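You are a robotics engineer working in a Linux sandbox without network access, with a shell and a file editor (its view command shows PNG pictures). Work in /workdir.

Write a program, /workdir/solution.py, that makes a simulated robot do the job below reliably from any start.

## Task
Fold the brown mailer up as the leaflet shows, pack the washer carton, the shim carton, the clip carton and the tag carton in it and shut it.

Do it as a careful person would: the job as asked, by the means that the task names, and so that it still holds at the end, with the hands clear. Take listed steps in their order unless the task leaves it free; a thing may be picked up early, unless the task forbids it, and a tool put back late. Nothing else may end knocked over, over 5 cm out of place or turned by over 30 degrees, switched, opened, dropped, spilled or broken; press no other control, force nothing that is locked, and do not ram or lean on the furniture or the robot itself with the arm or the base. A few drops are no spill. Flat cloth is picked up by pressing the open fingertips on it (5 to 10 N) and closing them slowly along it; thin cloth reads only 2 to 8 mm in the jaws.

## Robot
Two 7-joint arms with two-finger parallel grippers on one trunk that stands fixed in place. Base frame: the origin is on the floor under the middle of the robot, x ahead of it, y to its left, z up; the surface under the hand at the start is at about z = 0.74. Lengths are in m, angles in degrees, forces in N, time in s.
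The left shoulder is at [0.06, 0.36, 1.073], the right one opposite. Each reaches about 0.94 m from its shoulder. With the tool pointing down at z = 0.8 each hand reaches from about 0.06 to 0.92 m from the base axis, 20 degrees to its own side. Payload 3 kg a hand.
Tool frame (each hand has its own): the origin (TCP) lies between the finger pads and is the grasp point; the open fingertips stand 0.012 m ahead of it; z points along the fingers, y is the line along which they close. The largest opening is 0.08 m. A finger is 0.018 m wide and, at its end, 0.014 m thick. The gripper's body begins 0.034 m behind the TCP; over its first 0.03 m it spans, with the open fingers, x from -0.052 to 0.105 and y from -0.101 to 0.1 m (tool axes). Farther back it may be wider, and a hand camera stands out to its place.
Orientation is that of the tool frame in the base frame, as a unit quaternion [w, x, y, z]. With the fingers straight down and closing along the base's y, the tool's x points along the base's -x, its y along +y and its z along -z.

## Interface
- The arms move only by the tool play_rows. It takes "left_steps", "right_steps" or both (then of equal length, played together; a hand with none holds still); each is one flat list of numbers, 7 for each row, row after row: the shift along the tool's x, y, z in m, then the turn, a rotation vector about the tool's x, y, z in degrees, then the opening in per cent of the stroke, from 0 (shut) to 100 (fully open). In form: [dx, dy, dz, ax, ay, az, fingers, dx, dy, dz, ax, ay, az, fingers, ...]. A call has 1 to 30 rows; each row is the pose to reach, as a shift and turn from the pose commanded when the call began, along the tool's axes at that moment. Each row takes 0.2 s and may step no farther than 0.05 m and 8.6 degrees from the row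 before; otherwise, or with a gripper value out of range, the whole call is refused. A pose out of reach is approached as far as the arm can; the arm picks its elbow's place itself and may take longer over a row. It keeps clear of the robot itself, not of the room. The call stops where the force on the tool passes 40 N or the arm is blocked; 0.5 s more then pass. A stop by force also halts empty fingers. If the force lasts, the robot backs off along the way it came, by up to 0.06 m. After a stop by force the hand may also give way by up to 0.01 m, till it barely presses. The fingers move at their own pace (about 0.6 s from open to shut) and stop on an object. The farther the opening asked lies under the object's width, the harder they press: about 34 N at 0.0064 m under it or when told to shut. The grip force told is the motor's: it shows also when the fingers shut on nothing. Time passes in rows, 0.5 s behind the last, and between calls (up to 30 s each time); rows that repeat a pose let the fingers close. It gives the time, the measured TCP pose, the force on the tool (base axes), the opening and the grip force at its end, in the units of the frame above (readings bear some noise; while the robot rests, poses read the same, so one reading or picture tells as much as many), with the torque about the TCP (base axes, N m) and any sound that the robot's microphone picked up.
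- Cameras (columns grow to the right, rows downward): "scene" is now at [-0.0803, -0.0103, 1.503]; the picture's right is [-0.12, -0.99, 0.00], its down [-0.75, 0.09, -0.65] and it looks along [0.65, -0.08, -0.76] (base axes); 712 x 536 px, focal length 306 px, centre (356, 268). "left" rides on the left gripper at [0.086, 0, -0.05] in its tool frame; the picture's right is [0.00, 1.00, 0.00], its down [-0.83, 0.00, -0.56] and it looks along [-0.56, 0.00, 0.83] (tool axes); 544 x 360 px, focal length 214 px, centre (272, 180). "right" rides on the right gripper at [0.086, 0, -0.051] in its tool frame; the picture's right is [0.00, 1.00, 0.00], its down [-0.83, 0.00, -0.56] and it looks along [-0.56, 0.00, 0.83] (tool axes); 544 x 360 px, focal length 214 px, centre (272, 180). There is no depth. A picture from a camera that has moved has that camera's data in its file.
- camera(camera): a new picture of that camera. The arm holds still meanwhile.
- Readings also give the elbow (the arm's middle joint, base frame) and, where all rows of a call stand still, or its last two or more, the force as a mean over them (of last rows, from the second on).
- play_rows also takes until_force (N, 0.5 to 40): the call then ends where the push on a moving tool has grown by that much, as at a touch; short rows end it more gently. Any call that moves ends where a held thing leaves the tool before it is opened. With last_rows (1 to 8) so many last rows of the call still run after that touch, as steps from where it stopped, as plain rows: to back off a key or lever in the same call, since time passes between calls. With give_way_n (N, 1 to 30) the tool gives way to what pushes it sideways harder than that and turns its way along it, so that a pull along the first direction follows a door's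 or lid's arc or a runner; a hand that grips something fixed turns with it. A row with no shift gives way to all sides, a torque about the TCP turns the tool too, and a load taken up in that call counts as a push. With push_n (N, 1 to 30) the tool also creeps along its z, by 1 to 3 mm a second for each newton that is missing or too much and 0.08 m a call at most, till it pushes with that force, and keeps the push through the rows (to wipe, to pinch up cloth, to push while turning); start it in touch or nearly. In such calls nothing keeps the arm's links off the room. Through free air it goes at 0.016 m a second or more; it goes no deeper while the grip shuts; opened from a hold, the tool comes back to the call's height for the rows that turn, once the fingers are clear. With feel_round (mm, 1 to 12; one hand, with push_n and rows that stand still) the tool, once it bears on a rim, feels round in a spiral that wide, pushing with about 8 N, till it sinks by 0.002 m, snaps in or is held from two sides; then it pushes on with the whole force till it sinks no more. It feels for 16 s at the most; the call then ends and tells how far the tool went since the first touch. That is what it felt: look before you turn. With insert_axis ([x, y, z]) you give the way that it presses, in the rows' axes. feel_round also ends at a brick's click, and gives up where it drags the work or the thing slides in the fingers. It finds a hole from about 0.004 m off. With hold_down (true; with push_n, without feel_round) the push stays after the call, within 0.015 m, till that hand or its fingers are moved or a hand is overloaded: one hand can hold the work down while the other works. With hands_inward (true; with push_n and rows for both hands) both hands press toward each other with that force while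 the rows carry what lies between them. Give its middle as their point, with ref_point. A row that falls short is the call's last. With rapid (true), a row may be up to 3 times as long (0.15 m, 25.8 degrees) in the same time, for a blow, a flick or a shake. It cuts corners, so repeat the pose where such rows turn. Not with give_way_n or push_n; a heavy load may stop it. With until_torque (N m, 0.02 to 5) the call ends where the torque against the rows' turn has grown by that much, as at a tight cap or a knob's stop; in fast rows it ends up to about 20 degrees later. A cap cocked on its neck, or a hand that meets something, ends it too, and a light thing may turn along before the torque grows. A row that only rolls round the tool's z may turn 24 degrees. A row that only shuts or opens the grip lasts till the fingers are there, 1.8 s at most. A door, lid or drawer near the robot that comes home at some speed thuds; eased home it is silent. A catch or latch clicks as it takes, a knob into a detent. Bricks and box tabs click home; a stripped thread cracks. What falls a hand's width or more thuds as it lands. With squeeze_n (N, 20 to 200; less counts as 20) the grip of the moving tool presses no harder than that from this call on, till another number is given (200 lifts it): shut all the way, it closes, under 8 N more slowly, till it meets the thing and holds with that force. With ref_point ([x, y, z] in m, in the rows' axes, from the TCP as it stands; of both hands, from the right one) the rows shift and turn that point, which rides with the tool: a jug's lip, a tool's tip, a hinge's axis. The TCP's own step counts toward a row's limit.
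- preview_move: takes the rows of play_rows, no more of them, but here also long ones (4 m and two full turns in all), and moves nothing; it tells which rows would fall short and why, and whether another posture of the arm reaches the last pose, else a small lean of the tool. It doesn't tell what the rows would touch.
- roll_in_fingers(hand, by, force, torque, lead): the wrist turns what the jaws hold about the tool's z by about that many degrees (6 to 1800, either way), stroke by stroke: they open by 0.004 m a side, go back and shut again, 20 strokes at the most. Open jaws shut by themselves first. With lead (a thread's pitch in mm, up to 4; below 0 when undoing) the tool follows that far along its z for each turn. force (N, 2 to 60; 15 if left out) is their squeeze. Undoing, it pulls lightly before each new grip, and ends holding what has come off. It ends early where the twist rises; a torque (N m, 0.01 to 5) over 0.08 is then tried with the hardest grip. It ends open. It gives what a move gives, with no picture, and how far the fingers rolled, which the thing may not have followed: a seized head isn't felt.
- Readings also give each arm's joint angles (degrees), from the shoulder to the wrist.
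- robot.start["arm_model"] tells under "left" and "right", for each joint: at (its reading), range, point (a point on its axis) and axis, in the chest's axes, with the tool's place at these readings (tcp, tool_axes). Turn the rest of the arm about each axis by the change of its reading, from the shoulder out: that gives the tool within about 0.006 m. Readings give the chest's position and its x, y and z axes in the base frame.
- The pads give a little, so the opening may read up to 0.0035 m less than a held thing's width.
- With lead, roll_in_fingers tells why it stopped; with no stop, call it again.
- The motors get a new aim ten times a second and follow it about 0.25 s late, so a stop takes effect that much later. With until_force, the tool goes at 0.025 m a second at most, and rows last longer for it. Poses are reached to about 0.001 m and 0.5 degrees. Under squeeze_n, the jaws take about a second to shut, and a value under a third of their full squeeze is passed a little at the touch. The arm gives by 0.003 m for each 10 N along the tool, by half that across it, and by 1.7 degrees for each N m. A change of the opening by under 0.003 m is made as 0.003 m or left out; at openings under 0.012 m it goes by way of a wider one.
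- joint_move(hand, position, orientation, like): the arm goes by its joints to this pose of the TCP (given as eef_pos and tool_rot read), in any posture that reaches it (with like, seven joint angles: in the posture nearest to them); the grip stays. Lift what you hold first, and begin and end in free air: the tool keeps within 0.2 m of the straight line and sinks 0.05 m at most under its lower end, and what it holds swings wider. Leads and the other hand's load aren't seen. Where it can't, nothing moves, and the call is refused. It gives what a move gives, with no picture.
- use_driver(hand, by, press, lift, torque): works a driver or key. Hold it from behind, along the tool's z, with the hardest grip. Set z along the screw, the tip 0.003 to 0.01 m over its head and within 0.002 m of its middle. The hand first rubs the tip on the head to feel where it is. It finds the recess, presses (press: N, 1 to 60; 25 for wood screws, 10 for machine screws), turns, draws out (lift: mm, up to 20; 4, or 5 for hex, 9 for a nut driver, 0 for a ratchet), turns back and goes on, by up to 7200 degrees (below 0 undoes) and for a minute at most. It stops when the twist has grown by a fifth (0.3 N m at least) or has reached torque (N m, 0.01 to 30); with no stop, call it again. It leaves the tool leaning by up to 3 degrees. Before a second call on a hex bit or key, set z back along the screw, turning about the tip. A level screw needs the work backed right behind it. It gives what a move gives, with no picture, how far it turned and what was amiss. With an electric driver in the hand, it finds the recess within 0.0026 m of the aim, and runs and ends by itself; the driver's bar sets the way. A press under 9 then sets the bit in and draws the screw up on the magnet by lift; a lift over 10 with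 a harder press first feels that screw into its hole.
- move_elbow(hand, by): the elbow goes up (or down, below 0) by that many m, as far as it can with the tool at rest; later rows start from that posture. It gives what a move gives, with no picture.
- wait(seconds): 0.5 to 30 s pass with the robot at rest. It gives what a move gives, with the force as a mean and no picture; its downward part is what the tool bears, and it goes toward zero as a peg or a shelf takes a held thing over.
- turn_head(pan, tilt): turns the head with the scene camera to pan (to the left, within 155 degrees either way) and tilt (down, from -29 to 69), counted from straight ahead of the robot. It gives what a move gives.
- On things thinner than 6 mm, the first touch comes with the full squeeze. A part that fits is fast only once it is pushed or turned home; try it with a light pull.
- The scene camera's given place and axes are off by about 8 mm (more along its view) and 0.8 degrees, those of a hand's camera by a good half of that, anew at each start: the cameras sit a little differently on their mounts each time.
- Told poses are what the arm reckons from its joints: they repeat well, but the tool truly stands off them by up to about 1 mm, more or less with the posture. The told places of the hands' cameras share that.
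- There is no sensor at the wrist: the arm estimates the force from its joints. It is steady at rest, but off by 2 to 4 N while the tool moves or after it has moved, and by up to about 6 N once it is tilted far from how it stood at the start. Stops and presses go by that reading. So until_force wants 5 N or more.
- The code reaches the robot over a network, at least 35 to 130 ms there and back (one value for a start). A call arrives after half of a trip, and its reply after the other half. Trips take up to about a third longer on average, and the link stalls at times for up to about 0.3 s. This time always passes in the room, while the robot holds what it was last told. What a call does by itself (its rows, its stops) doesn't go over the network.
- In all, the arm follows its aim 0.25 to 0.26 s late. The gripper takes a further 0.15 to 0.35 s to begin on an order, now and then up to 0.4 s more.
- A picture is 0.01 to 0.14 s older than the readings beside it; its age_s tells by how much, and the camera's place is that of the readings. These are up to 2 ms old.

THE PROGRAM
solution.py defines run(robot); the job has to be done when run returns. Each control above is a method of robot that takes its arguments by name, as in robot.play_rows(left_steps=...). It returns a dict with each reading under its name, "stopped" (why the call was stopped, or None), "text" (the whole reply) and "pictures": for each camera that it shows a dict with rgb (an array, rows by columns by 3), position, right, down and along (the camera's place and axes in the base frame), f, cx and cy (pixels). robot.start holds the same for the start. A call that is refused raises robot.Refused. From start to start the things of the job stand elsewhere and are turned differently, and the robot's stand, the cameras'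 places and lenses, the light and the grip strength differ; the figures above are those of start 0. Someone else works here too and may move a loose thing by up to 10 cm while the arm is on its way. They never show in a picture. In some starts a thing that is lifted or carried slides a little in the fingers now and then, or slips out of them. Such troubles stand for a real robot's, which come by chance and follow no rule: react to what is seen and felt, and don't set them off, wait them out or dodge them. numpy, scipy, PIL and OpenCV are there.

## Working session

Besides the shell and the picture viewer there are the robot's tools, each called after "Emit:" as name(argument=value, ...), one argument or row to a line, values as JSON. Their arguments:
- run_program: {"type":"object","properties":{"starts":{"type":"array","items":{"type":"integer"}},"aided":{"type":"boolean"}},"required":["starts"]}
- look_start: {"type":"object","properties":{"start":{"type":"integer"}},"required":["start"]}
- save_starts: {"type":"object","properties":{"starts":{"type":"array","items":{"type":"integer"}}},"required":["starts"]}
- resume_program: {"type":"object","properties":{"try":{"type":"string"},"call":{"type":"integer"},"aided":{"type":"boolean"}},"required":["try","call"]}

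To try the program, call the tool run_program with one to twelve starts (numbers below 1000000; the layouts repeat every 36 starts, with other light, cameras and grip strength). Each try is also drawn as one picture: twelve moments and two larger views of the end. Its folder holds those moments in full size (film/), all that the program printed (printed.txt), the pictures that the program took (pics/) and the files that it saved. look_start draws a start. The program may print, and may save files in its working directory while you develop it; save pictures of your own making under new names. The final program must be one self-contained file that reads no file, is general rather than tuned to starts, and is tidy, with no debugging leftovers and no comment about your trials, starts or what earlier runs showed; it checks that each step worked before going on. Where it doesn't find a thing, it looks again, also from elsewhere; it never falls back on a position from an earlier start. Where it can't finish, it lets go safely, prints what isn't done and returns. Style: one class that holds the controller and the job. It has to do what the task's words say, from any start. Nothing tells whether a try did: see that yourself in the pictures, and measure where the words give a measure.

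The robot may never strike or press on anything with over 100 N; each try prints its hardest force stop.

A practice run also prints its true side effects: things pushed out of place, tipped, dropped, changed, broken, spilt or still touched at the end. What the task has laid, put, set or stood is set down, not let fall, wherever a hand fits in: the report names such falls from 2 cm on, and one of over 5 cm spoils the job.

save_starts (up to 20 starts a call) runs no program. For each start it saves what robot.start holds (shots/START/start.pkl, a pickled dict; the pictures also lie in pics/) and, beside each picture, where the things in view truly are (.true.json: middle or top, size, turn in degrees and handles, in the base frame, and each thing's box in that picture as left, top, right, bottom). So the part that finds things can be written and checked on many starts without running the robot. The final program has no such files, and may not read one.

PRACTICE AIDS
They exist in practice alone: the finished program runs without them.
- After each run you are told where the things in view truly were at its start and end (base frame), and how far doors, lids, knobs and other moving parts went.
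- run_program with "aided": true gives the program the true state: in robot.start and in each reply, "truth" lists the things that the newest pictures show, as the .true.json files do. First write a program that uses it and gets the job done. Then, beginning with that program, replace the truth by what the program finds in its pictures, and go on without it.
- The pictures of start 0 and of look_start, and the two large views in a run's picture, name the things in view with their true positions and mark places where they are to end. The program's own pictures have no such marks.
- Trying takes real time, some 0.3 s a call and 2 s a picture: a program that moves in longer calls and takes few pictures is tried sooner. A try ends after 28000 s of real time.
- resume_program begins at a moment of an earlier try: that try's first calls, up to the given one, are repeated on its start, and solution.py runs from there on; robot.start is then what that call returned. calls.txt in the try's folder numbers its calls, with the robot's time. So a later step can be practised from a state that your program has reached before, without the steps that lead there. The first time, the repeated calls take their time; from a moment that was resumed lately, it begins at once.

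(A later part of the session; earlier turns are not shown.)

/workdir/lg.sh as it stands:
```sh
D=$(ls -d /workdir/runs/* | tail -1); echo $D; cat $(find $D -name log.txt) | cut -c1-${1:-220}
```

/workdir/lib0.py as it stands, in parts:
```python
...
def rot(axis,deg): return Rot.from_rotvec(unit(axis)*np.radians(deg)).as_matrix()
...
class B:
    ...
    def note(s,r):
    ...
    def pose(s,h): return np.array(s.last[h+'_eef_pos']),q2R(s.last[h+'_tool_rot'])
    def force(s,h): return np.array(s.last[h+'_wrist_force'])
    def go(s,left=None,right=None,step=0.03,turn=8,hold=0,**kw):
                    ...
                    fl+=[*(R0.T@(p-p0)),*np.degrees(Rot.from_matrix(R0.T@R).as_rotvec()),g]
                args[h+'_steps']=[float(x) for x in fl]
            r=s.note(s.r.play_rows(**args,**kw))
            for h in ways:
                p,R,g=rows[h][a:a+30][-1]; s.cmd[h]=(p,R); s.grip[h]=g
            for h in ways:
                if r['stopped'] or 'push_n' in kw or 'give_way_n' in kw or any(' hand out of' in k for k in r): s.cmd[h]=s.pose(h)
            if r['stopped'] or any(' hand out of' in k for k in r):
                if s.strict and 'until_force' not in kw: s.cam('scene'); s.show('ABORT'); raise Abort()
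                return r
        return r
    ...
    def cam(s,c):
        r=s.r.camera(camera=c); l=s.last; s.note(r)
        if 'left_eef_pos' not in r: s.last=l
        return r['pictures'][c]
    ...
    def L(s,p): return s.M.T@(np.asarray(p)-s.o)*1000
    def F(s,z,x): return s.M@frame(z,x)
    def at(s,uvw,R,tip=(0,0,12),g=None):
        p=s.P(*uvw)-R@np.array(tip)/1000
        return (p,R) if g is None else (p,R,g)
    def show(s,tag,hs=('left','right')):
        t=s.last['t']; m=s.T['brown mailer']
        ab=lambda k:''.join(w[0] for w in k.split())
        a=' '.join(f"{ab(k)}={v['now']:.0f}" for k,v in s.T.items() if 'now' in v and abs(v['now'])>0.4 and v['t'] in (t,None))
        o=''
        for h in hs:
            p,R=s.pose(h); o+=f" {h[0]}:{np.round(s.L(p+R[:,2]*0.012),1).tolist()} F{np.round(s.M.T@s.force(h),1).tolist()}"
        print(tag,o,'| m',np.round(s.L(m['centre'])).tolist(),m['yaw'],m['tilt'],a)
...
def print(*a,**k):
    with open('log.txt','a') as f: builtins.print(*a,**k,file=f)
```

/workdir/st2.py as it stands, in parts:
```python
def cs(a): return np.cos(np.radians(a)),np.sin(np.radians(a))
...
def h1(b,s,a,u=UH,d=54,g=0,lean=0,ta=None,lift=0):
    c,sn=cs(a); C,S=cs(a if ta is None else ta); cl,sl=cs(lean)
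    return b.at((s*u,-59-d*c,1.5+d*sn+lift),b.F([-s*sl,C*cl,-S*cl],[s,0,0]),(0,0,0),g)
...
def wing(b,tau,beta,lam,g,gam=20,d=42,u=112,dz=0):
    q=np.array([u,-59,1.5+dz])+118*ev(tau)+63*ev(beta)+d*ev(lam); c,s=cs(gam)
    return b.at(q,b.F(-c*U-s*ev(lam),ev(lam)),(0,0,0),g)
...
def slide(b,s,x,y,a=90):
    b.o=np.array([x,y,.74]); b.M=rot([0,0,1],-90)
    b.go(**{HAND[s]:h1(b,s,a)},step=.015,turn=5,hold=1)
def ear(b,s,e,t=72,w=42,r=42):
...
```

Emit:
resume_program(
  try="031_start0",
  call=90,
  aided=true,
)

```text
start 0: the program ran to its end; ended at 172 s after 18 calls; force stops 0; side effects: mailer front is still touched; mailer right side is still touched; mailer right inner is still touched; picture: runs/032_start0/film.png
truly, at the start (base frame, m): brown mailer middle [0.487, -0.1, 0.741], turned -85.0 degrees; washer carton middle [0.525, 0.219, 0.749], turned -28.0 degrees; brown mailer inside top [0.491, -0.099, 0.743], turned -85.0 degrees; shim carton middle [0.692, 0.153, 0.749], turned -98.0 degrees; clip carton middle [0.646, -0.391, 0.749], turned -133.0 degrees; tag carton middle [0.691, -0.298, 0.749], turned -19.0 degrees; brown mailer right inner wall middle [0.505, -0.298, 0.741], turned to 0.0 degrees (shut 90.0, open 0.0); brown mailer right wall top middle [0.502, -0.264, 0.741], turned to 0.0 degrees (shut 90.0, open 0.0); brown mailer right outer wall middle [0.499, -0.229, 0.741], turned to -0.0 degrees (shut 90.0, open 0.0); brown mailer right front ear middle [0.409, -0.228, 0.741], turned to -0.0 degrees (shut 90.0, open 0.0); brown mailer left lid wing middle [0.657, 0.026, 0.741], turned to 0.0 degrees (shut 90.0, open 0.0); brown mailer right back ear middle [0.587, -0.212, 0.741], turned to 0.0 degrees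 (shut 90.0, open 0.0); brown mailer left back ear middle [0.565, 0.029, 0.741], turned to 0.0 degrees (shut 90.0, open 0.0); knurled nut middle [0.488, -0.465, 0.749], turned -90.0 degrees; brown mailer left inner wall middle [0.469, 0.099, 0.741], turned to 0.0 degrees (shut 90.0, open 0.0); brown mailer left wall top middle [0.472, 0.065, 0.741], turned to 0.0 degrees (shut 90.0, open 0.0)
truly, at the end (base frame, m): brown mailer middle [0.441, 0.001, 0.742], turned -90.0 degrees; brown mailer inside top [0.445, 0.001, 0.743], turned -90.0 degrees; clip carton middle [0.646, -0.391, 0.749], turned -133.0 degrees; tag carton middle [0.691, -0.298, 0.749], turned -19.0 degrees; brown mailer right inner wall middle [0.441, -0.091, 0.777], turned to 122.9 degrees (shut 90.0, open 0.0); brown mailer right outer wall middle [0.441, -0.097, 0.773], turned to 90.5 degrees (shut 90.0, open 0.0); brown mailer right wall top middle [0.441, -0.094, 0.807], turned to 55.7 degrees (shut 90.0, open 0.0); brown mailer right front ear middle [0.408, -0.094, 0.772], turned to 90.0 degrees (shut 90.0, open 0.0); brown mailer right back ear middle [0.478, -0.094, 0.775], turned to 90.0 degrees (shut 90.0, open 0.0); brown mailer front wall middle [0.381, 0.0, 0.773], turned to 89.7 degrees (shut 90.0, open 0.0); brown mailer left front ear middle [0.381, 0.122, 0.772], turned to 0.0 degrees (shut 90.0, open 0.0); brown mailer left outer wall middle [0.44, 0.131, 0.742], turned to 0.5 degrees (shut 90.0, open 0.0); brown mailer back wall middle [0.505, 0.001, 0.773], turned to 81.0 degrees (shut 90.0, open 0.0); brown mailer right lid wing middle [0.551, -0.11, 0.845], turned to 1.2 degrees (shut 90.0, open 0.0); brown mailer left back ear middle [0.515, 0.119, 0.77], turned to -24.8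 degrees (shut 90.0, open 0.0); brown mailer lid middle [0.551, 0.001, 0.844], turned to -36.8 degrees (shut 90.0, open 0.0)
truly, parts that move: brown mailer right inner wall turns from 90 (shut) to 0 (open) degrees: 0 at the start, 0 to 123 on the way, 122.9 at the end; brown mailer right wall top turns from 90 (shut) to 0 (open) degrees: 0 at the start, 0 to 67.6 on the way, 55.7 at the end; brown mailer right outer wall turns from 90 (shut) to 0 (open) degrees: -0 at the start, -0.3 to 90.5 on the way, 90.5 at the end; brown mailer right front ear turns from 90 (shut) to 0 (open) degrees: -0 at the start, -22.4 to 154.6 on the way, 90 at the end; brown mailer left lid wing turns from 90 (shut) to 0 (open) degrees: 0 at the start, 0 to 0 on the way, 0 at the end; brown mailer right back ear turns from 90 (shut) to 0 (open) degrees: 0 at the start, -32 to 165.4 on the way, 90 at the end; brown mailer left back ear turns from 90 (shut) to 0 (open) degrees: 0 at the start, -32 to 0 on the way, -24.8 at the end; brown mailer left inner wall turns from 90 (shut) to 0 (open) degrees: 0 at the start, 0 to 0 on the way, -0 at the end
```

```bash
cd /workdir && sh lg.sh 260
```

```text
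/workdir/runs/032_start0
start  l:[-60.2, -58.9, 43.9] F[-0.9, 0.0, 1.9] r:[169.8, -47.8, 72.3] F[-0.4, 0.0, -0.7] | m [-1.0, 1.0, 2.0] -90.0 0 fw=89 rwt=0 rfe=91 row=0 low=0 rbe=98 bw=76 lbe=-25
under  l:[-62.0, -59.5, 72.8] F[-4.3, 2.2, 0.6] r:[219.8, -80.1, 9.3] F[4.4, -0.3, 1.3] | m [-4.0, -2.0, 17.0] -90.0 13 fw=77 riw=1 rwt=1 rfe=91 row=3 low=0 rbe=98 bw=76 lbe=-25
35  l:[-60.3, -58.6, 43.6] F[-1.7, 1.1, 2.3] r:[197.8, -75.2, 58.3] F[0.9, -0.3, 1.0] | m [-1.0, 0.0, 2.0] -90.0 0 fw=90 riw=8 rwt=9 rfe=91 row=27 low=0 rbe=98 bw=77 lbe=-25
88  l:[-60.2, -58.6, 43.6] F[-1.8, 1.1, 2.0] r:[107.8, -65.7, 107.8] F[-0.9, 0.3, 0.7] | m [-1.0, 0.0, 2.0] -90.0 0 fw=90 riw=6 rwt=7 rfe=91 row=83 low=0 rbe=98 bw=77 lbe=-25
off  l:[-60.2, -58.7, 43.6] F[-1.2, -0.5, 2.5] r:[235.7, -67.0, 103.1] F[-0.2, 0.3, 0.0] | m [-1.0, 0.0, 2.0] -90.0 0 fw=90 riw=1 rwt=1 rfe=91 row=41 low=0 bw=77 lbe=-25
ready  l:[-59.7, -58.6, 43.3] F[1.0, -0.7, 1.2] r:[240.9, 0.5, 65.4] F[-1.6, -0.4, -0.2] | m [0.0, 0.0, 2.0] -90.0 0 fw=90 riw=1 rwt=1 rfe=91 row=41 low=0 rbe=98 bw=77 lbe=-25
up  l:[-60.1, -58.6, 43.2] F[0.5, -0.5, 0.9] r:[137.7, 0.2, 102.7] F[-0.6, 0.6, -0.6] | m [-1.0, 0.0, 2.0] -90.0 0 fw=90 riw=3 rwt=4 rfe=91 row=87 low=0 rbe=98 bw=77 lbe=-25 rlw=1
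over  l:[-60.1, -58.6, 43.1] F[-0.4, -1.7, 1.8] r:[74.4, 0.1, 61.7] F[1.6, 1.1, 3.9] | m [-1.0, 1.0, 2.0] -90.0 0 fw=90 riw=18 rwt=68 rfe=91 row=90 low=0 rbe=99 bw=77 rlw=1 l=-37
G46  l:[-60.0, -58.6, 42.9] F[0.5, -1.2, 1.7] r:[77.3, 1.0, 49.2] F[-1.1, 1.7, 3.1] | m [-1.0, 1.0, 2.0] -90.0 0 fw=90 riw=54 rwt=59 rfe=92 row=90 low=0 rbe=97 bw=77 rlw=1
    0.0456 0.0
G35  l:[-59.8, -58.5, 42.8] F[3.1, 0.1, 0.4] r:[82.3, 0.9, 38.4] F[-0.7, 0.5, 4.9] | m [0.0, 1.0, 2.0] -90.0 0 fw=90 riw=86 rwt=52 rfe=91 row=90 low=0 rbe=92 bw=77 rlw=1
    0.0349 0.6
G23  l:[-60.1, -58.9, 42.7] F[2.1, 0.4, -1.5] r:[87.5, 1.0, 34.6] F[-1.3, -2.7, 16.4] | m [-1.0, 1.0, 2.0] -90.0 0 fw=90 riw=106 rwt=47 rfe=91 row=89 low=0 rbe=89 bw=78 rlw=1
    0.0252 12.0
G16  l:[-60.0, -58.8, 42.7] F[2.8, 1.0, -1.9] r:[89.9, 1.1, 32.1] F[-2.0, -2.4, 16.4] | m [-1.0, 1.0, 2.0] -90.0 0 fw=90 riw=114 rwt=48 rfe=91 row=90 low=0 rbe=89 bw=79 rlw=1
    0.0198 18.4
G12.5  l:[-59.9, -58.8, 42.8] F[3.1, 1.1, -2.0] r:[91.9, 1.1, 30.5] F[-2.8, -2.6, 13.1] | m [-1.0, 1.0, 2.0] -90.0 0 fw=90 riw=115 rwt=53 rfe=90 row=90 low=0 rbe=90 bw=80 rlw=1
    0.0158 16.4
   note: {'stopped in row 3 (right hand)': 'the held thing left the tool; the commanded pose is now the measured one'}
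ABORT  l:[-60.1, -58.7, 43.0] F[1.7, 0.7, 0.5] r:[94.8, 0.9, 28.9] F[0.4, 0.6, 2.4] | m [-1.0, 1.0, 2.0] -90.0 0 fw=90 riw=123 rwt=56 rfe=90 row=90 low=0 rbe=90 bw=81 lbe=-25 rlw=1
```

```bash
cd /workdir
ls runs/032_start0/pics; tail -5 runs/032_start0/calls.txt; cat solution.py | tail -30
```

```text
120_scene.json
120_scene.png
121_scene.json
121_scene.png
129_scene.json
129_scene.png
132_scene.json
132_scene.png
140_scene.json
140_scene.png
104 166.4 s play_rows
105 168.2 s play_rows
106 170.0 s play_rows
107 172.4 s play_rows
108 172.4 s camera
    way=[]
    for f in (-30,0,25,45,60,75,90):
        c,sn=cs(f); vi=59-r*sn+1.5*c+14; way.append(p(95+r*c+1.5*sn+2*(f>0),vi,50 if f<50 else max(62-vi+(90-f)/3,20)))
    b.go(**{h:way},step=.01); b.show('90',[h])
    b.go(**{h:[p(70,31,31)]},step=.008,hold=1); b.show('in',[h])
    b.go(**{h:[p(70,44,17)]},step=.003,hold=3); b.note(b.r.wait(seconds=5)); b.cam('scene'); b.show('sq',[h])
    b.go(**{h:[p(70,31,32),p(125,31,32),p(170,31,32,30)]},step=.012); b.cam(h); b.show('out',[h])
def side_raise(b,s):
    h=HAND[s]; o=HAND[-s]; c,sn=cs(50); R=b.F([-s*sn,0,-c],[0,0,1])
    def p(u,v,w): return b.at((s*u,v,w),R,(9,0,12),75)
    b.go(**{o:h1(b,-s,90,lift=30),h:p(255,-81,60)},step=.02)
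    b.go(**{h:[p(245,-81,17),p(213,-81,17)]},step=.015); b.show('under')
    arc=lambda a:p(98+115*cs(a)[0],-81+a/6,115*cs(a)[1])
    b.go(**{o:[h1(b,-s,90,lift=l) for l in (20,0,0)],h:[arc(a) for a in (15,25,35)]},step=.01); b.show('35')
    b.go(**{h:[arc(a) for a in (45,55,65,75,82,88)]},step=.012,hold=8); b.show('88')
    b.go(**{h:[arc(a) for a in (75,60)]+[p(230,-67,110)]}); b.show('off')
def side_roll(b,s):
    h=HAND[s]
    def p(u,w,t,G):
        c,sn=cs(t); R=b.F([-s*sn,0,-c],[0,-1,0])
        return b.at(np.array([s*u,0,w])+G/2*np.array([s*c,0,-sn]),R,g=G/.8)
    b.go(**{h:[p(235,110,20,55),p(215,75,20,55)]}); b.cam('scene'); b.show('ready')
    b.go(**{h:[p(112+112*cs(a)[0],112*cs(a)[1],20,55) for a in (45,60,75,90)]},step=.015); b.show('up')
    b.go(**{h:[p(u,w,20,55) for u,w in ((92,108),(72,98),(57,84),(49,70))]},step=.012); b.cam('scene'); b.show('over')
    for u,w,t,G in ((55,52,10,46),(66,38,3,35),(78,29,0,23),(85,26,0,16),(88,26,0,12.5),(89.5,26,0,10),(90.5,26,0,8)):
        b.go(**{h:p(u,w,t,G)},step=.006,hold=2); b.show(f'G{G}'); print('   ',b.last[h+'_gripper_width'],b.last[h+'_grasp_force'])
    b.go(**{h:[p(82,26,0,25),p(82,90,0,25)]},hold=2); b.cam(h); b.cam('scene'); b.show('done')
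def main(b):
    b.cam('scene'); b.setM(); b.o=np.array([.44,0,.74]); b.M=rot([0,0,1],-90); b.show('start')
    side_raise(b,1); side_roll(b,1)
```

View /workdir/runs/032_start0/film.png

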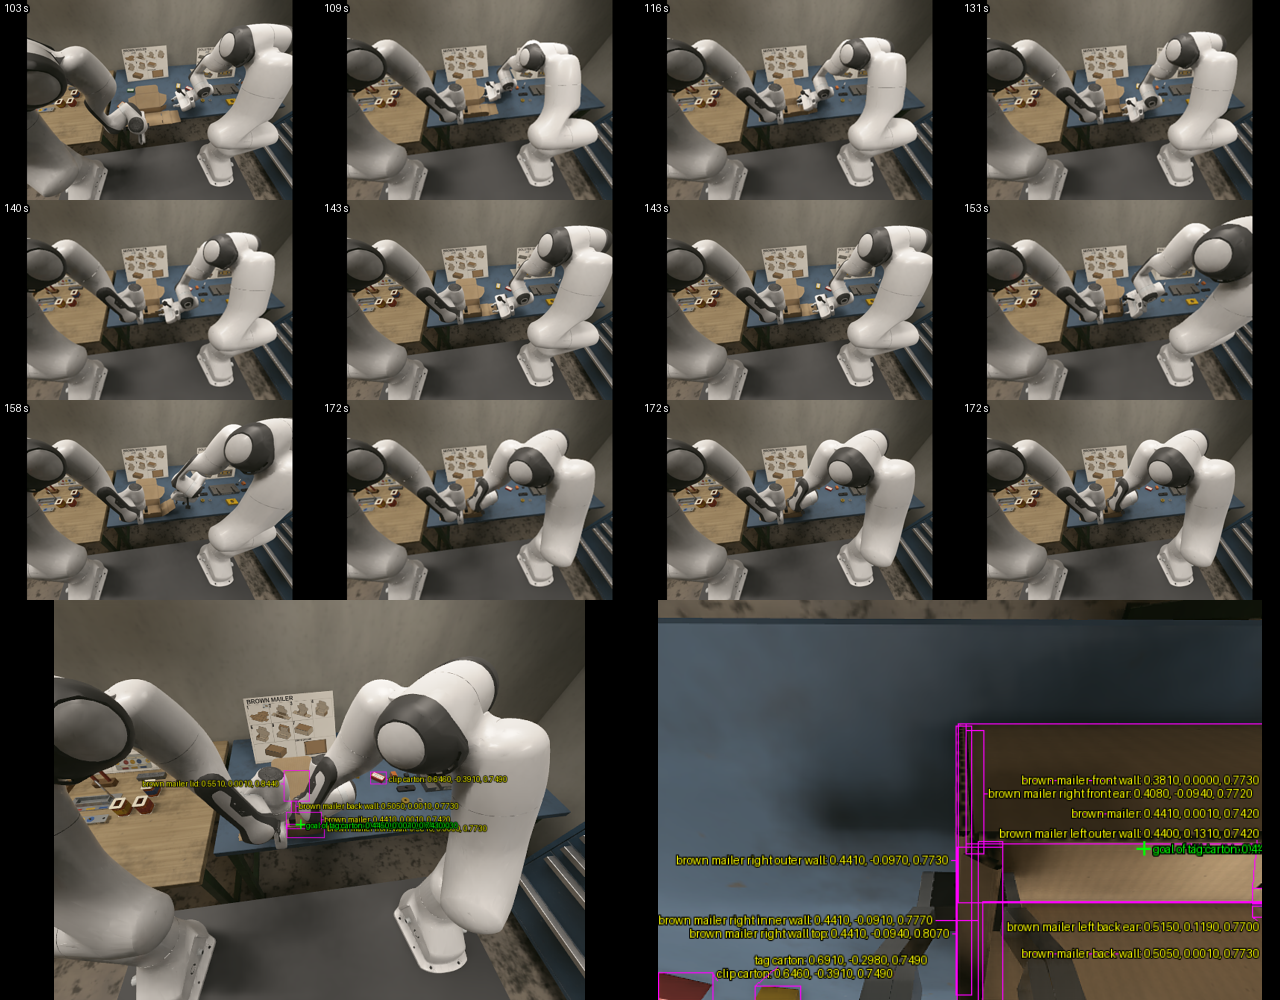

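```bash
cd /workdir && cat > e24.py <<'E'
def main(b):
    b.strict=False
    b.cam('scene'); b.o=np.array([.44,0,.74]); b.M=rot([0,0,1],-90); b.show('start'); s=1; h='right'
    def p(u,w,t,G):
        c,sn=cs(t); R=b.F([-s*sn,0,-c],[0,-1,0])
        return b.at(np.array([s*u,0,w])+G/2*np.array([s*c,0,-sn]),R,g=G/.8)
    for u,w,t,G in ((88,27,0,12.5),(88,24,0,12.5),(88,22,0,12.5),(88,20,0,12.5),(88,18,0,12.5),(88,16,0,12.5),(88,14,0,12.5)):
        r=b.go(**{h:p(u,w,t,G)},step=.002,hold=3); b.show(f'w{w}',[h]); print('   ',b.last[h+'_gripper_width'],b.last[h+'_grasp_force'])
        if b.force(h)[2]>24 or r['stopped']: break
    b.go(**{h:[p(82,w,0,25)]},hold=3); b.show('open',[h])
    b.go(**{h:[p(82,100,0,25)]},hold=2); b.cam(h); b.cam('scene'); b.show('done')
E
cat lib0.py st2.py e24.py > solution.py
```

```text
(no output)
```

Emit:
resume_program(
  try="032_start0",
  call=106,
  aided=true,
)

```text
start 0: the program ran to its end; ended at 177 s after 7 calls; force stops 0; side effects: mailer front is still touched; picture: runs/033_start0/film.png
truly, at the start (base frame, m): brown mailer middle [0.487, -0.1, 0.741], turned -85.0 degrees; washer carton middle [0.525, 0.219, 0.749], turned -28.0 degrees; brown mailer inside top [0.491, -0.099, 0.743], turned -85.0 degrees; shim carton middle [0.692, 0.153, 0.749], turned -98.0 degrees; clip carton middle [0.646, -0.391, 0.749], turned -133.0 degrees; tag carton middle [0.691, -0.298, 0.749], turned -19.0 degrees; brown mailer right inner wall middle [0.505, -0.298, 0.741], turned to 0.0 degrees (shut 90.0, open 0.0); brown mailer right wall top middle [0.502, -0.264, 0.741], turned to 0.0 degrees (shut 90.0, open 0.0); brown mailer right outer wall middle [0.499, -0.229, 0.741], turned to -0.0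 degrees (shut 90.0, open 0.0); brown mailer right front ear middle [0.409, -0.228, 0.741], turned to -0.0 degrees (shut 90.0, open 0.0); brown mailer left lid wing middle [0.657, 0.026, 0.741], turned to 0.0 degrees (shut 90.0, open 0.0); brown mailer right back ear middle [0.587, -0.212, 0.741], turned to 0.0 degrees (shut 90.0, open 0.0); brown mailer left back ear middle [0.565, 0.029, 0.741], turned to 0.0 degrees (shut 90.0, open 0.0); knurled nut middle [0.488, -0.465, 0.749], turned -90.0 degrees; brown mailer left inner wall middle [0.469, 0.099, 0.741], turned to 0.0 degrees (shut 90.0, open 0.0); brown mailer left wall top middle [0.472, 0.065, 0.741], turned to 0.0 degrees (shut 90.0, open 0.0)
truly, at the end (base frame, m): brown mailer middle [0.44, 0.0, 0.742], turned -90.0 degrees; washer carton middle [0.529, 0.224, 0.749], turned -38.0 degrees; brown mailer inside top [0.444, 0.0, 0.744], turned -90.0 degrees; clip carton middle [0.646, -0.391, 0.749], turned -133.0 degrees; tag carton middle [0.691, -0.298, 0.749], turned -19.0 degrees; brown mailer right inner wall middle [0.44, -0.11, 0.813], turned to 69.0 degrees (shut 90.0, open 0.0); brown mailer front wall middle [0.381, 0.0, 0.773], turned to 89.9 degrees (shut 90.0, open 0.0); brown mailer left front ear middle [0.381, 0.121, 0.772], turned to 0.0 degrees (shut 90.0, open 0.0); brown mailer right wall top middle [0.44, -0.138, 0.795], turned to 32.8 degrees (shut 90.0, open 0.0); brown mailer right back ear middle [0.478, -0.095, 0.776], turned to 88.1 degrees (shut 90.0, open 0.0); brown mailer right front ear middle [0.408, -0.095, 0.773], turned to 89.9 degrees (shut 90.0, open 0.0); brown mailer right outer wall middle [0.44, -0.118, 0.767], turned to 51.3 degrees (shut 90.0, open 0.0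); brown mailer left outer wall middle [0.44, 0.13, 0.742], turned to 0.6 degrees (shut 90.0, open 0.0); brown mailer right lid wing middle [0.55, -0.11, 0.846], turned to 1.2 degrees (shut 90.0, open 0.0); brown mailer left wall top middle [0.44, 0.165, 0.742], turned to 0.0 degrees (shut 90.0, open 0.0); brown mailer back wall middle [0.504, 0.0, 0.773], turned to 81.6 degrees (shut 90.0, open 0.0)
truly, parts that move: brown mailer right inner wall turns from 90 (shut) to 0 (open) degrees: 0 at the start, 0 to 120.1 on the way, 69 at the end; brown mailer right wall top turns from 90 (shut) to 0 (open) degrees: 0 at the start, 0 to 67.6 on the way, 32.8 at the end; brown mailer right outer wall turns from 90 (shut) to 0 (open) degrees: -0 at the start, -0 to 90.4 on the way, 51.3 at the end; brown mailer right front ear turns from 90 (shut) to 0 (open) degrees: -0 at the start, -0 to 92 on the way, 89.9 at the end; brown mailer left lid wing turns from 90 (shut) to 0 (open) degrees: 0 at the start, 0 to 0 on the way, 0 at the end; brown mailer right back ear turns from 90 (shut) to 0 (open) degrees: 0 at the start, 0 to 99.3 on the way, 88.1 at the end; brown mailer left back ear turns from 90 (shut) to 0 (open) degrees: 0 at the start, -24.9 to 0 on the way, -24.8 at the end; brown mailer left inner wall turns from 90 (shut) to 0 (open) degrees: 0 at the start, 0 to 0 on the way, -0 at the end
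```

```bash
cd /workdir && sh lg.sh 260
```

```text
/workdir/runs/033_start0
start  l:[-60.1, -58.8, 43.0] F[3.1, 1.1, -2.0] r:[91.9, 1.2, 30.6] F[-2.8, -2.6, 13.1] | m [-1.0, 1.0, 2.0] -90.0 0 riw=115 row=90 rwt=53 rfe=90 rbe=90 fw=90 low=0 bw=80 rlw=1 lbe=-25
w27  r:[92.9, 0.9, 28.5] F[-6.0, -0.7, 15.9] | m [0.0, 1.0, 2.0] -90.0 0 riw=115 row=90 rwt=57 rfe=90 rbe=90 fw=90 low=0 bw=81 rlw=1 lbe=-25
    0.0138 9.8
   note: {'stopped in row 5 (right hand)': 'the held thing left the tool; the commanded pose is now the measured one'}
w24  r:[95.4, -0.3, 22.6] F[-2.4, 1.4, 3.8] | m [0.0, 0.0, 2.0] -90.0 0 riw=120 row=90 rwt=56 rfe=90 rbe=90 fw=90 low=0 bw=82 rlw=1 lbe=-25
    0.0132 1.0
open  r:[94.9, -0.1, 23.9] F[-2.9, 0.3, 2.3] | m [0.0, 0.0, 2.0] -90.0 0 riw=115 row=90 rwt=53 rfe=90 rbe=90 fw=90 low=0 bw=82 rlw=1 lbe=-25
done  l:[-60.3, -58.8, 43.2] F[-0.6, 1.5, 0.2] r:[94.9, 0.1, 100.1] F[-0.2, -0.2, 0.6] | m [0.0, 0.0, 2.0] -90.0 0 riw=69 row=51 rwt=33 rfe=90 rbe=88 fw=90 low=1 bw=82 rlw=1 l=-37
```

```bash
cd /workdir && cat > e24.py <<'E'
def main(b):
    b.strict=False
    b.cam('scene'); b.o=np.array([.44,0,.74]); b.M=rot([0,0,1],-90); b.show('start'); s=1; h='right'
    def p(u,w,t,G):
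        c,sn=cs(t); R=b.F([-s*sn,0,-c],[0,-1,0])
        return b.at(np.array([s*u,0,w])+G/2*np.array([s*c,0,-sn]),R,g=G/.8)
    for w in (22,20,18,16,14,12,10):
        r=b.go(**{h:p(88,w,0,12.5)},step=.002,hold=3); b.show(f'w{w}',[h]); print('   ',b.last[h+'_gripper_width'],b.last[h+'_grasp_force'])
        if b.force(h)[2]>26: break
    b.cam(h)
    r=b.go(**{h:p(90,w,0,8.5)},step=.002,hold=3); b.show(f'G8.5',[h]); print('   ',b.last[h+'_gripper_width'],b.last[h+'_grasp_force'])
    b.go(**{h:[p(82,w,0,25)]},hold=3); b.show('open',[h])
    b.go(**{h:[p(82,100,0,25)]},hold=2); b.cam(h); b.cam('scene'); b.show('done')
E
cat lib0.py st2.py e24.py > solution.py; tail -7 runs/033_start0/calls.txt
```

```text
107 170.1 s camera
108 171.8 s play_rows
109 173.9 s play_rows
110 175.3 s play_rows
111 176.8 s play_rows
112 176.8 s camera
113 176.9 s camera
```

Emit:
resume_program(
  try="033_start0",
  call=109,
  aided=true,
)

```text
start 0: the program ran to its end; ended at 189 s after 13 calls; force stops 0; side effects: mailer front is still touched; picture: runs/034_start0/film.png
truly, at the start (base frame, m): brown mailer middle [0.487, -0.1, 0.741], turned -85.0 degrees; washer carton middle [0.525, 0.219, 0.749], turned -28.0 degrees; brown mailer inside top [0.491, -0.099, 0.743], turned -85.0 degrees; shim carton middle [0.692, 0.153, 0.749], turned -98.0 degrees; clip carton middle [0.646, -0.391, 0.749], turned -133.0 degrees; tag carton middle [0.691, -0.298, 0.749], turned -19.0 degrees; brown mailer right inner wall middle [0.505, -0.298, 0.741], turned to 0.0 degrees (shut 90.0, open 0.0); brown mailer right wall top middle [0.502, -0.264, 0.741], turned to 0.0 degrees (shut 90.0, open 0.0); brown mailer right outer wall middle [0.499, -0.229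, 0.741], turned to -0.0 degrees (shut 90.0, open 0.0); brown mailer right front ear middle [0.409, -0.228, 0.741], turned to -0.0 degrees (shut 90.0, open 0.0); brown mailer left lid wing middle [0.657, 0.026, 0.741], turned to 0.0 degrees (shut 90.0, open 0.0); brown mailer right back ear middle [0.587, -0.212, 0.741], turned to 0.0 degrees (shut 90.0, open 0.0); brown mailer left back ear middle [0.565, 0.029, 0.741], turned to 0.0 degrees (shut 90.0, open 0.0); knurled nut middle [0.488, -0.465, 0.749], turned -90.0 degrees; brown mailer left inner wall middle [0.469, 0.099, 0.741], turned to 0.0 degrees (shut 90.0, open 0.0); brown mailer left wall top middle [0.472, 0.065, 0.741], turned to 0.0 degrees (shut 90.0, open 0.0)
truly, at the end (base frame, m): brown mailer middle [0.44, 0.0, 0.742], turned -90.0 degrees; washer carton middle [0.529, 0.224, 0.749], turned -38.0 degrees; brown mailer inside top [0.444, 0.0, 0.743], turned -90.0 degrees; clip carton middle [0.646, -0.391, 0.749], turned -133.0 degrees; tag carton middle [0.691, -0.298, 0.749], turned -19.0 degrees; brown mailer right inner wall middle [0.44, -0.108, 0.808], turned to 69.9 degrees (shut 90.0, open 0.0); brown mailer front wall middle [0.381, 0.0, 0.773], turned to 89.7 degrees (shut 90.0, open 0.0); brown mailer left front ear middle [0.381, 0.121, 0.772], turned to 0.0 degrees (shut 90.0, open 0.0); brown mailer right wall top middle [0.44, -0.137, 0.795], turned to 39.3 degrees (shut 90.0, open 0.0); brown mailer right front ear middle [0.407, -0.095, 0.772], turned to 89.6 degrees (shut 90.0, open 0.0); brown mailer right outer wall middle [0.44, -0.118, 0.767], turned to 51.8 degrees (shut 90.0, open 0.0); brown mailer left outer wall middle [0.44, 0.13, 0.742], turned to 0.4 degrees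 (shut 90.0, open 0.0); brown mailer right lid wing middle [0.548, -0.11, 0.846], turned to 1.2 degrees (shut 90.0, open 0.0); brown mailer left wall top middle [0.441, 0.165, 0.742], turned to 0.0 degrees (shut 90.0, open 0.0); brown mailer back wall middle [0.503, 0.0, 0.773], turned to 82.7 degrees (shut 90.0, open 0.0); brown mailer lid middle [0.548, 0.0, 0.845], turned to -37.0 degrees (shut 90.0, open 0.0)
truly, parts that move: brown mailer right inner wall turns from 90 (shut) to 0 (open) degrees: 0 at the start, 0 to 120.1 on the way, 69.9 at the end; brown mailer right wall top turns from 90 (shut) to 0 (open) degrees: 0 at the start, 0 to 69.5 on the way, 39.3 at the end; brown mailer right outer wall turns from 90 (shut) to 0 (open) degrees: -0 at the start, -0 to 90.4 on the way, 51.8 at the end; brown mailer right front ear turns from 90 (shut) to 0 (open) degrees: -0 at the start, -0 to 90.7 on the way, 89.6 at the end; brown mailer left lid wing turns from 90 (shut) to 0 (open) degrees: 0 at the start, 0 to 0 on the way, 0 at the end; brown mailer right back ear turns from 90 (shut) to 0 (open) degrees: 0 at the start, 0 to 0 on the way, 0 at the end; brown mailer left back ear turns from 90 (shut) to 0 (open) degrees: 0 at the start, -24.8 to 0 on the way, -24.8 at the end; brown mailer left inner wall turns from 90 (shut) to 0 (open) degrees: 0 at the start, 0 to 0 on the way, -0 at the end
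```

```bash
cd /workdir && sh lg.sh 260
```

```text
/workdir/runs/034_start0
   note: {'stopped in row 5 (right hand)': 'the held thing left the tool; the commanded pose is now the measured one'}
start  l:[-59.9, -58.8, 43.2] F[2.8, 2.3, -0.1] r:[95.3, 0.0, 22.9] F[-2.4, 1.4, 3.8] | m [0.0, 0.0, 2.0] -90.0 0 row=90 riw=120 rwt=56 rfe=90 fw=90 low=0 bw=82 lbe=-25 l=-37
w22  r:[94.9, 0.1, 22.9] F[-1.1, 1.3, 5.6] | m [0.0, 0.0, 2.0] -90.0 0 row=90 riw=120 rwt=56 rfe=90 fw=90 low=0 bw=82 lbe=-25 l=-37
    0.0131 1.2
w20  r:[94.7, 0.3, 22.6] F[-0.4, -0.2, 9.7] | m [0.0, 0.0, 2.0] -90.0 0 row=90 riw=118 rwt=58 rfe=90 fw=90 low=0 bw=82 lbe=-25 l=-37
    0.013 0.1
w18  r:[93.9, 0.3, 22.0] F[-0.2, -1.1, 10.7] | m [0.0, 0.0, 2.0] -90.0 0 row=90 riw=112 rwt=64 rfe=90 fw=90 low=0 bw=82 lbe=-25 l=-37
    0.013 1.2
w16  r:[93.7, 0.4, 21.5] F[0.7, -3.2, 16.3] | m [0.0, 0.0, 2.0] -90.0 0 row=90 riw=108 rwt=69 rfe=90 fw=90 low=0 bw=83 lbe=-25 l=-37
    0.0125 1.6
w14  r:[93.8, 0.5, 21.5] F[-0.2, -3.8, 20.6] | m [0.0, 0.0, 2.0] -90.0 0 row=90 riw=107 rwt=69 rfe=90 fw=90 low=0 bw=83 lbe=-25 l=-37
    0.0124 1.6
w12  r:[93.6, 0.6, 21.5] F[1.1, -5.0, 26.2] | m [0.0, 0.0, 2.0] -90.0 0 row=90 riw=107 rwt=69 rfe=90 fw=90 low=0 bw=83 lbe=-25 l=-37
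    0.0126 1.9
G8.5  r:[94.1, 0.8, 21.5] F[4.4, -7.8, 25.6] | m [0.0, 0.0, 2.0] -90.0 0 row=90 riw=107 rwt=70 rfe=90 fw=90 bw=83 lbe=-25 l=-37
    0.0118 16.0
open  r:[93.8, 1.0, 21.2] F[4.3, -5.1, 25.5] | m [-1.0, 0.0, 2.0] -90.0 0 row=90 riw=110 rwt=69 rfe=91 fw=90 bw=83 lbe=-25 l=-37
done  l:[-60.0, -58.7, 43.2] F[0.8, 2.0, 0.7] r:[94.5, -0.4, 99.6] F[0.1, 1.0, 0.9] | m [0.0, 0.0, 2.0] -90.0 0 row=52 riw=70 rwt=39 rfe=90 fw=90 bw=83 lbe=-25 l=-37 rlw=1
```

```bash
cd /workdir
python3 - <<'E'
s=open('lib0.py').read()
s=s.replace("""                if s.strict and""","""                if 'held thing' in str(r['stopped']) and not kw.get('_again'):
                    rest={h:[(p,R,g) for p,R,g in rows[h][max(a,a+[int(k.split()[3]) for k in r if k.startswith('stopped in row')][0]-1):]] for h in ways}
                    return s.go(**rest,step=.05,turn=8.5,**kw)
                if s.strict and""")
open('lib0.py','w').write(s)
s=open('st2.py').read()
s=s.replace("b.go(**{h:[p(70,31,31)]},step=.008,hold=1)","b.go(**{h:[p(97,31,37),p(70,31,37)]},step=.008,hold=1)")
open('st2.py','w').write(s)
E
cat >> st2.py <<'E'
def back_set(b):
    b.go(left=h1(b,-1,66),right=wing(b,0,136,85,0),step=.004,turn=4)
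    b.go(right=[wing(b,0,x,85,0) for x in range(138,157,1)],hold=8); b.cam('right'); b.show('156',['right'])
    b.note(b.r.wait(seconds=6)); b.show('held',['right'])
    b.go(right=[wing(b,0,135,88,0),wing(b,0,115,100,0,dz=1),wing(b,0,104,106,0,dz=2)],step=.01,turn=4,hold=15); b.cam('scene'); b.show('lid',['right'])
    b.go(right=wing(b,0,93,80,0,dz=2),step=.01,turn=4,hold=1); b.show('back',['right'])
    b.go(right=wing(b,0,93,80,60),hold=4)
    b.go(right=wing(b,0,93,80,60,u=200),step=.02); b.cam('right'); b.cam('scene'); b.show('free',[])
E
cat > e25.py <<'E'
def main(b):
    b.cam('scene'); b.o=np.array([.364,0,.74]); b.M=rot([0,0,1],-90); b.show('start')
    back_set(b)
    b.note(b.r.wait(seconds=5)); b.cam('scene'); b.show('later',[])
    p,R=b.cmd['right']; b.go(right=(p+[0,-.03,.06],R))
    b.go(left=h1(b,-1,90),turn=4); b.cam('scene'); b.show('h90',['left'])
    slide(b,-1,.44,0); b.cam('scene'); b.show('slid',['left'])
    ear(b,1,1); ear(b,1,-1); b.cam('scene'); b.show('end')
E
cat lib0.py st2.py e25.py > solution.py
```

```text
(no output)
```

Emit:
resume_program(
  try="029_start0",
  call=55,
  aided=true,
)

```text
start 0: the program ran to its end; ended at 89 s after 4 calls; force stops 1, the hardest at 40 N; side effects: mailer front is still touched; mailer right dust is still touched; picture: runs/035_start0/film.png
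truly, at the start (base frame, m): brown mailer middle [0.487, -0.1, 0.741], turned -85.0 degrees; washer carton middle [0.525, 0.219, 0.749], turned -28.0 degrees; brown mailer inside top [0.491, -0.099, 0.743], turned -85.0 degrees; shim carton middle [0.692, 0.153, 0.749], turned -98.0 degrees; clip carton middle [0.646, -0.391, 0.749], turned -133.0 degrees; tag carton middle [0.691, -0.298, 0.749], turned -19.0 degrees; brown mailer right inner wall middle [0.505, -0.298, 0.741], turned to 0.0 degrees (shut 90.0, open 0.0); brown mailer right wall top middle [0.502, -0.264, 0.741], turned to 0.0 degrees (shut 90.0, open 0.0); brown mailer right outer wall middle [0.499, -0.229, 0.741], turned to -0.0 degrees (shut 90.0, open 0.0); brown mailer right front ear middle [0.409, -0.228, 0.741], turned to -0.0 degrees (shut 90.0, open 0.0); brown mailer left lid wing middle [0.657, 0.026, 0.741], turned to 0.0 degrees (shut 90.0, open 0.0); brown mailer right back ear middle [0.587, -0.212, 0.741], turned to 0.0 degrees (shut 90.0, open 0.0); brown mailer left back ear middle [0.565, 0.029, 0.741], turned to 0.0 degrees (shut 90.0, open 0.0); knurled nut middle [0.488, -0.465, 0.749], turned -90.0 degrees; brown mailer left inner wall middle [0.469, 0.099, 0.741], turned to 0.0 degrees (shut 90.0, open 0.0); brown mailer left wall top middle [0.472, 0.065, 0.741], turned to 0.0 degrees (shut 90.0, open 0.0)
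truly, at the end (base frame, m): brown mailer middle [0.365, 0.001, 0.742], turned -89.0 degrees; washer carton middle [0.528, 0.224, 0.749], turned -38.0 degrees; brown mailer inside top [0.369, 0.001, 0.743], turned -89.0 degrees; shim carton middle [0.692, 0.153, 0.749], turned -98.0 degrees; tag carton middle [0.691, -0.298, 0.749], turned -19.0 degrees; brown mailer right lid wing middle [0.374, -0.11, 0.833], turned to 0.8 degrees (shut 90.0, open 0.0); brown mailer right back ear middle [0.407, -0.116, 0.769], turned to -31.8 degrees (shut 90.0, open 0.0); brown mailer front wall middle [0.293, 0.0, 0.77], turned to 65.8 degrees (shut 90.0, open 0.0); brown mailer left front ear middle [0.292, 0.121, 0.77], turned to 0.0 degrees (shut 90.0, open 0.0); brown mailer right outer wall middle [0.366, -0.129, 0.742], turned to 0.3 degrees (shut 90.0, open 0.0); brown mailer right wall top middle [0.366, -0.164, 0.742], turned to 0.0 degrees (shut 90.0, open 0.0); brown mailer right front ear middle [0.295, -0.121, 0.769], turned to 0.0 degrees (shut 90.0, open 0.0); brown mailer left lid wing middle [0.372, 0.111, 0.833], turned to 0.6 degrees (shut 90.0, open 0.0); brown mailer lid middle [0.373, 0.001, 0.832], turned to -61.7 degrees (shut 90.0, open 0.0); brown mailer right inner wall middle [0.367, -0.198, 0.742], turned to -0.0 degrees (shut 90.0, open 0.0); brown mailer left outer wall middle [0.363, 0.131, 0.742], turned to -0.0 degrees (shut 90.0, open 0.0)
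truly, parts that move: brown mailer right inner wall turns from 90 (shut) to 0 (open) degrees: 0 at the start, 0 to 0 on the way, -0 at the end; brown mailer right wall top turns from 90 (shut) to 0 (open) degrees: 0 at the start, 0 to 0 on the way, 0 at the end; brown mailer right outer wall turns from 90 (shut) to 0 (open) degrees: -0 at the start, -0 to 0.3 on the way, 0.3 at the end; brown mailer right front ear turns from 90 (shut) to 0 (open) degrees: -0 at the start, -0 to -0 on the way, 0 at the end; brown mailer left lid wing turns from 90 (shut) to 0 (open) degrees: 0 at the start, 0 to 0.6 on the way, 0.6 at the end; brown mailer right back ear turns from 90 (shut) to 0 (open) degrees: 0 at the start, -32 to 0 on the way, -31.8 at the end; brown mailer left back ear turns from 90 (shut) to 0 (open) degrees: 0 at the start, 0 to 0 on the way, 0 at the end; brown mailer left inner wall turns from 90 (shut) to 0 (open) degrees: 0 at the start, 0 to 0 on the way, 0 at the end
```

```bash
cd /workdir && sh lg.sh 260
```

```text
/workdir/runs/035_start0
start  l:[-61.7, -71.5, 42.3] F[-3.2, -2.2, 4.2] r:[102.0, 23.8, 94.0] F[3.9, -2.8, 18.5] | m [-1.0, -5.0, 2.0] -91.0 0 rlw=-2 fw=78 l=-36 llw=1 bw=121
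   note: {'stopped in row 20 (right hand)': 'the force on the tool passed its limit at 40 N (the readings are from after the stop); the commanded pose is now the measured one'}
ABORT  l:[-59.2, -76.0, 39.9] F[-1.6, 2.5, 1.7] r:[101.5, 8.9, 73.2] F[-0.5, 2.2, 9.4] | m [-1.0, 1.0, 2.0] -89.0 0 rlw=1 fw=66 rbe=-32 l=-62 llw=1 bw=121
```

```bash
cd /workdir && python3 - <<'E'
s=open('st2.py').read()
s=s.replace("""    b.go(right=[wing(b,0,x,85,0) for x in range(138,157,1)],hold=8); b.cam('right'); b.show('156',['right'])
""","""    x=136
    for i in range(40):
        f=b.force('right')[2]
        if f<24: x=min(158,x+(3 if f<16 else 1.5))
        b.go(right=wing(b,0,x,85,0),step=.002,hold=2); print(x,np.round(b.force('right')[2],1),np.round(b.L(b.pose('right')[0]),1),b.T['right back ear']['now'],b.T['lid']['now'])
        if x==158 and f<24: break
""")
open('st2.py','w').write(s)
E
cat lib0.py st2.py e25.py > solution.py
```

```text
(no output)
```

Emit:
resume_program(
  try="029_start0",
  call=55,
  aided=true,
)

```text
start 0: the program ran to its end; ended at 164 s after 48 calls; force stops 0; side effects: mailer front is still touched; picture: runs/036_start0/film.png
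truly, at the start (base frame, m): brown mailer middle [0.487, -0.1, 0.741], turned -85.0 degrees; washer carton middle [0.525, 0.219, 0.749], turned -28.0 degrees; brown mailer inside top [0.491, -0.099, 0.743], turned -85.0 degrees; shim carton middle [0.692, 0.153, 0.749], turned -98.0 degrees; clip carton middle [0.646, -0.391, 0.749], turned -133.0 degrees; tag carton middle [0.691, -0.298, 0.749], turned -19.0 degrees; brown mailer right inner wall middle [0.505, -0.298, 0.741], turned to 0.0 degrees (shut 90.0, open 0.0); brown mailer right wall top middle [0.502, -0.264, 0.741], turned to 0.0 degrees (shut 90.0, open 0.0); brown mailer right outer wall middle [0.499, -0.229, 0.741], turned to -0.0 degrees (shut 90.0, open 0.0); brown mailer right front ear middle [0.409, -0.228, 0.741], turned to -0.0 degrees (shut 90.0, open 0.0); brown mailer left lid wing middle [0.657, 0.026, 0.741], turned to 0.0 degrees (shut 90.0, open 0.0); brown mailer right back ear middle [0.587, -0.212, 0.741], turned to 0.0 degrees (shut 90.0, open 0.0); brown mailer left back ear middle [0.565, 0.029, 0.741], turned to 0.0 degrees (shut 90.0, open 0.0); knurled nut middle [0.488, -0.465, 0.749], turned -90.0 degrees; brown mailer left inner wall middle [0.469, 0.099, 0.741], turned to 0.0 degrees (shut 90.0, open 0.0); brown mailer left wall top middle [0.472, 0.065, 0.741], turned to 0.0 degrees (shut 90.0, open 0.0)
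truly, at the end (base frame, m): brown mailer middle [0.443, 0.0, 0.742], turned -89.0 degrees; washer carton middle [0.53, 0.224, 0.749], turned -38.0 degrees; brown mailer inside top [0.447, 0.0, 0.744], turned -89.0 degrees; clip carton middle [0.646, -0.391, 0.749], turned -133.0 degrees; tag carton middle [0.691, -0.298, 0.749], turned -19.0 degrees; brown mailer front wall middle [0.384, 0.0, 0.774], turned to 88.5 degrees (shut 90.0, open 0.0); brown mailer left front ear middle [0.383, 0.121, 0.773], turned to 0.0 degrees (shut 90.0, open 0.0); brown mailer right wall top middle [0.445, -0.165, 0.742], turned to 1.2 degrees (shut 90.0, open 0.0); brown mailer right inner wall middle [0.445, -0.199, 0.743], turned to 0.3 degrees (shut 90.0, open 0.0); brown mailer right front ear middle [0.411, -0.094, 0.773], turned to 92.8 degrees (shut 90.0, open 0.0); brown mailer right outer wall middle [0.445, -0.13, 0.742], turned to 0.1 degrees (shut 90.0, open 0.0); brown mailer left outer wall middle [0.442, 0.13, 0.742], turned to 0.4 degrees (shut 90.0, open 0.0); brown mailer right back ear middle [0.478, -0.096, 0.773], turned to 87.1 degrees (shut 90.0, open 0.0); brown mailer left wall top middle [0.442, 0.165, 0.743], turned to 0.0 degrees (shut 90.0, open 0.0); brown mailer back wall middle [0.503, 0.001, 0.773], turned to 88.7 degrees (shut 90.0, open 0.0); brown mailer left back ear middle [0.519, 0.116, 0.771], turned to -40.4 degrees (shut 90.0, open 0.0)
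truly, parts that move: brown mailer right inner wall turns from 90 (shut) to 0 (open) degrees: 0 at the start, 0 to 0.3 on the way, 0.3 at the end; brown mailer right wall top turns from 90 (shut) to 0 (open) degrees: 0 at the start, 0 to 1.2 on the way, 1.2 at the end; brown mailer right outer wall turns from 90 (shut) to 0 (open) degrees: -0 at the start, -0 to 0.4 on the way, 0.1 at the end; brown mailer right front ear turns from 90 (shut) to 0 (open) degrees: -0 at the start, -0 to 158 on the way, 92.8 at the end; brown mailer left lid wing turns from 90 (shut) to 0 (open) degrees: 0 at the start, 0 to 0.6 on the way, 0.6 at the end; brown mailer right back ear turns from 90 (shut) to 0 (open) degrees: 0 at the start, -73.7 to 159 on the way, 87.1 at the end; brown mailer left back ear turns from 90 (shut) to 0 (open) degrees: 0 at the start, -40.4 to 0 on the way, -40.4 at the end; brown mailer left inner wall turns from 90 (shut) to 0 (open) degrees: 0 at the start, 0 to 0 on the way, -0 at the end
```

```bash
cd /workdir && sh lg.sh 260
```

```text
/workdir/runs/036_start0
start  l:[-61.7, -71.5, 42.3] F[-3.2, -2.2, 4.2] r:[102.0, 23.8, 94.0] F[3.9, -2.8, 18.5] | m [-1.0, -5.0, 2.0] -91.0 0 rlw=-2 fw=78 l=-36 llw=1 bw=121
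137.5 17.6 [112.5  16.   85. ] -6.8 -54.6
139.0 16.3 [112.4  15.3  83.6] -10.2 -56.0
140.5 19.4 [112.6  14.   82.1] -13.9 -57.7
142.0 19.1 [112.5  13.4  81.2] -16.8 -58.7
143.5 18.6 [112.7  12.5  80. ] -19.8 -60.0
145.0 18.7 [112.7  11.6  78.9] -23.0 -61.2
146.5 19.1 [112.5  10.7  77.7] -26.7 -62.4
148.0 18.6 [112.6  10.   76.7] -29.8 -63.6
149.5 19.6 [112.4   9.6  75.7] -33.8 -64.6
151.0 20.0 [112.8   8.7  73.8] -40.5 -66.6
152.5 17.2 [112.6   7.6  71.7] -48.6 -68.5
154.0 14.4 [112.8   6.7  69.7] -57.3 -70.8
157.0 14.0 [112.5   5.2  66.2] -68.2 -74.3
158 13.4 [112.5   5.1  65.8] -71.3 -74.6
held  r:[101.2, 5.0, 61.1] F[4.6, -1.0, 17.2] | m [-1.0, 1.0, 2.0] -89.0 0 rlw=1 fw=66 rbe=-74 l=-75 llw=1 bw=121
lid  r:[99.6, 32.6, 96.7] F[1.9, -2.0, 4.5] | m [-2.0, 5.0, 2.0] -88.0 0 rlw=2 fw=65 rbe=-41 l=-7 llw=1 bw=121
back  r:[99.0, 62.3, 101.3] F[0.8, -2.4, 10.0] | m [-2.0, 5.0, 2.0] -88.0 0 rlw=2 fw=65 rbe=-41 l=-22 llw=1 bw=101
free  | m [0.0, 3.0, 2.0] -89.0 0 rlw=1 fw=66 rbe=-41 llw=1 bw=94 lbe=-40
later  | m [0.0, 3.0, 2.0] -89.0 0 rlw=1 fw=66 rbe=-41 llw=1 bw=94 lbe=-40
h90  l:[-58.6, -56.8, 43.5] F[0.6, 1.3, 1.9] | m [0.0, 3.0, 2.0] -90.0 0 rlw=1 fw=89 l=-22 llw=1 bw=91 lbe=-40
slid  l:[-59.1, -57.0, 43.5] F[0.5, -0.1, 0.0] | m [0.0, 4.0, 2.0] -89.0 0 rlw=1 fw=89 l=-23 llw=1 bw=90 lbe=-40
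behind  r:[125.7, 144.0, 36.2] F[0.9, 0.4, 0.4] | m [0.0, 4.0, 2.0] -89.0 1 rlw=1 fw=88 rbe=-41 l=-23 llw=1 bw=89 lbe=-40
90  r:[98.1, 46.8, 36.8] F[1.1, -0.0, 1.2] | m [-1.0, 3.0, 2.0] -89.0 1 rlw=1 fw=89 rbe=90 low=1 rwt=1 l=-23 llw=1 bw=92
in  r:[68.9, 49.5, 37.0] F[2.5, 0.8, 0.9] | m [-1.0, 3.0, 2.0] -89.0 0 rlw=1 fw=89 rbe=130 low=1 rwt=1 l=-24 llw=1 bw=86
sq  r:[69.3, 52.8, 36.2] F[1.1, 0.3, -0.4] | m [-1.0, 3.0, 2.0] -89.0 0 rlw=1 fw=89 rbe=156 low=1 rwt=1 l=-25 llw=1 bw=95
out  r:[169.6, 46.7, 66.6] F[-1.4, 1.5, 1.0] | m [0.0, 3.0, 2.0] -89.0 1 rlw=1 fw=88 rbe=87 low=0 rwt=1 l=-25 llw=1 bw=91 lbe=-40
behind  r:[124.4, -124.3, 36.3] F[-0.7, 0.4, 1.4] | m [0.0, 3.0, 2.0] -89.0 1 rlw=1 fw=88 rbe=87 low=0 rwt=1 l=-25 llw=1 bw=90 lbe=-40
90  r:[97.3, -46.2, 36.9] F[1.0, 1.5, 2.0] | m [-1.0, 4.0, 2.0] -89.0 1 rlw=1 fw=88 rbe=87 low=0 rwt=1 l=-25 rfe=93 bw=89 lbe=-40
in  r:[69.0, -49.0, 37.0] F[0.2, 1.5, 2.2] | m [0.0, 3.0, 2.0] -90.0 1 rlw=1 fw=88 rbe=87 low=0 rwt=1 l=-25 rfe=140 bw=89 lbe=-40
sq  r:[69.0, -51.9, 36.6] F[-0.3, 1.2, 1.5] | m [0.0, 3.0, 2.0] -90.0 1 rlw=1 fw=89 rbe=87 rwt=1 l=-25 rfe=158 bw=89 lbe=-40
out  r:[168.9, -47.5, 66.8] F[-0.9, 1.0, 0.6] | m [0.0, 3.0, 2.0] -89.0 1 fw=89 rbe=87 rwt=1 l=-25 rfe=93 bw=89 lbe=-40
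end  l:[-59.3, -57.0, 44.1] F[0.3, 1.8, 2.2] r:[168.9, -47.5, 66.8] F[-0.9, 1.0, 0.6] | m [0.0, 3.0, 2.0] -89.0 1 fw=88 rbe=87 rwt=1 l=-25 rfe=93 bw=89 lbe=-40
```

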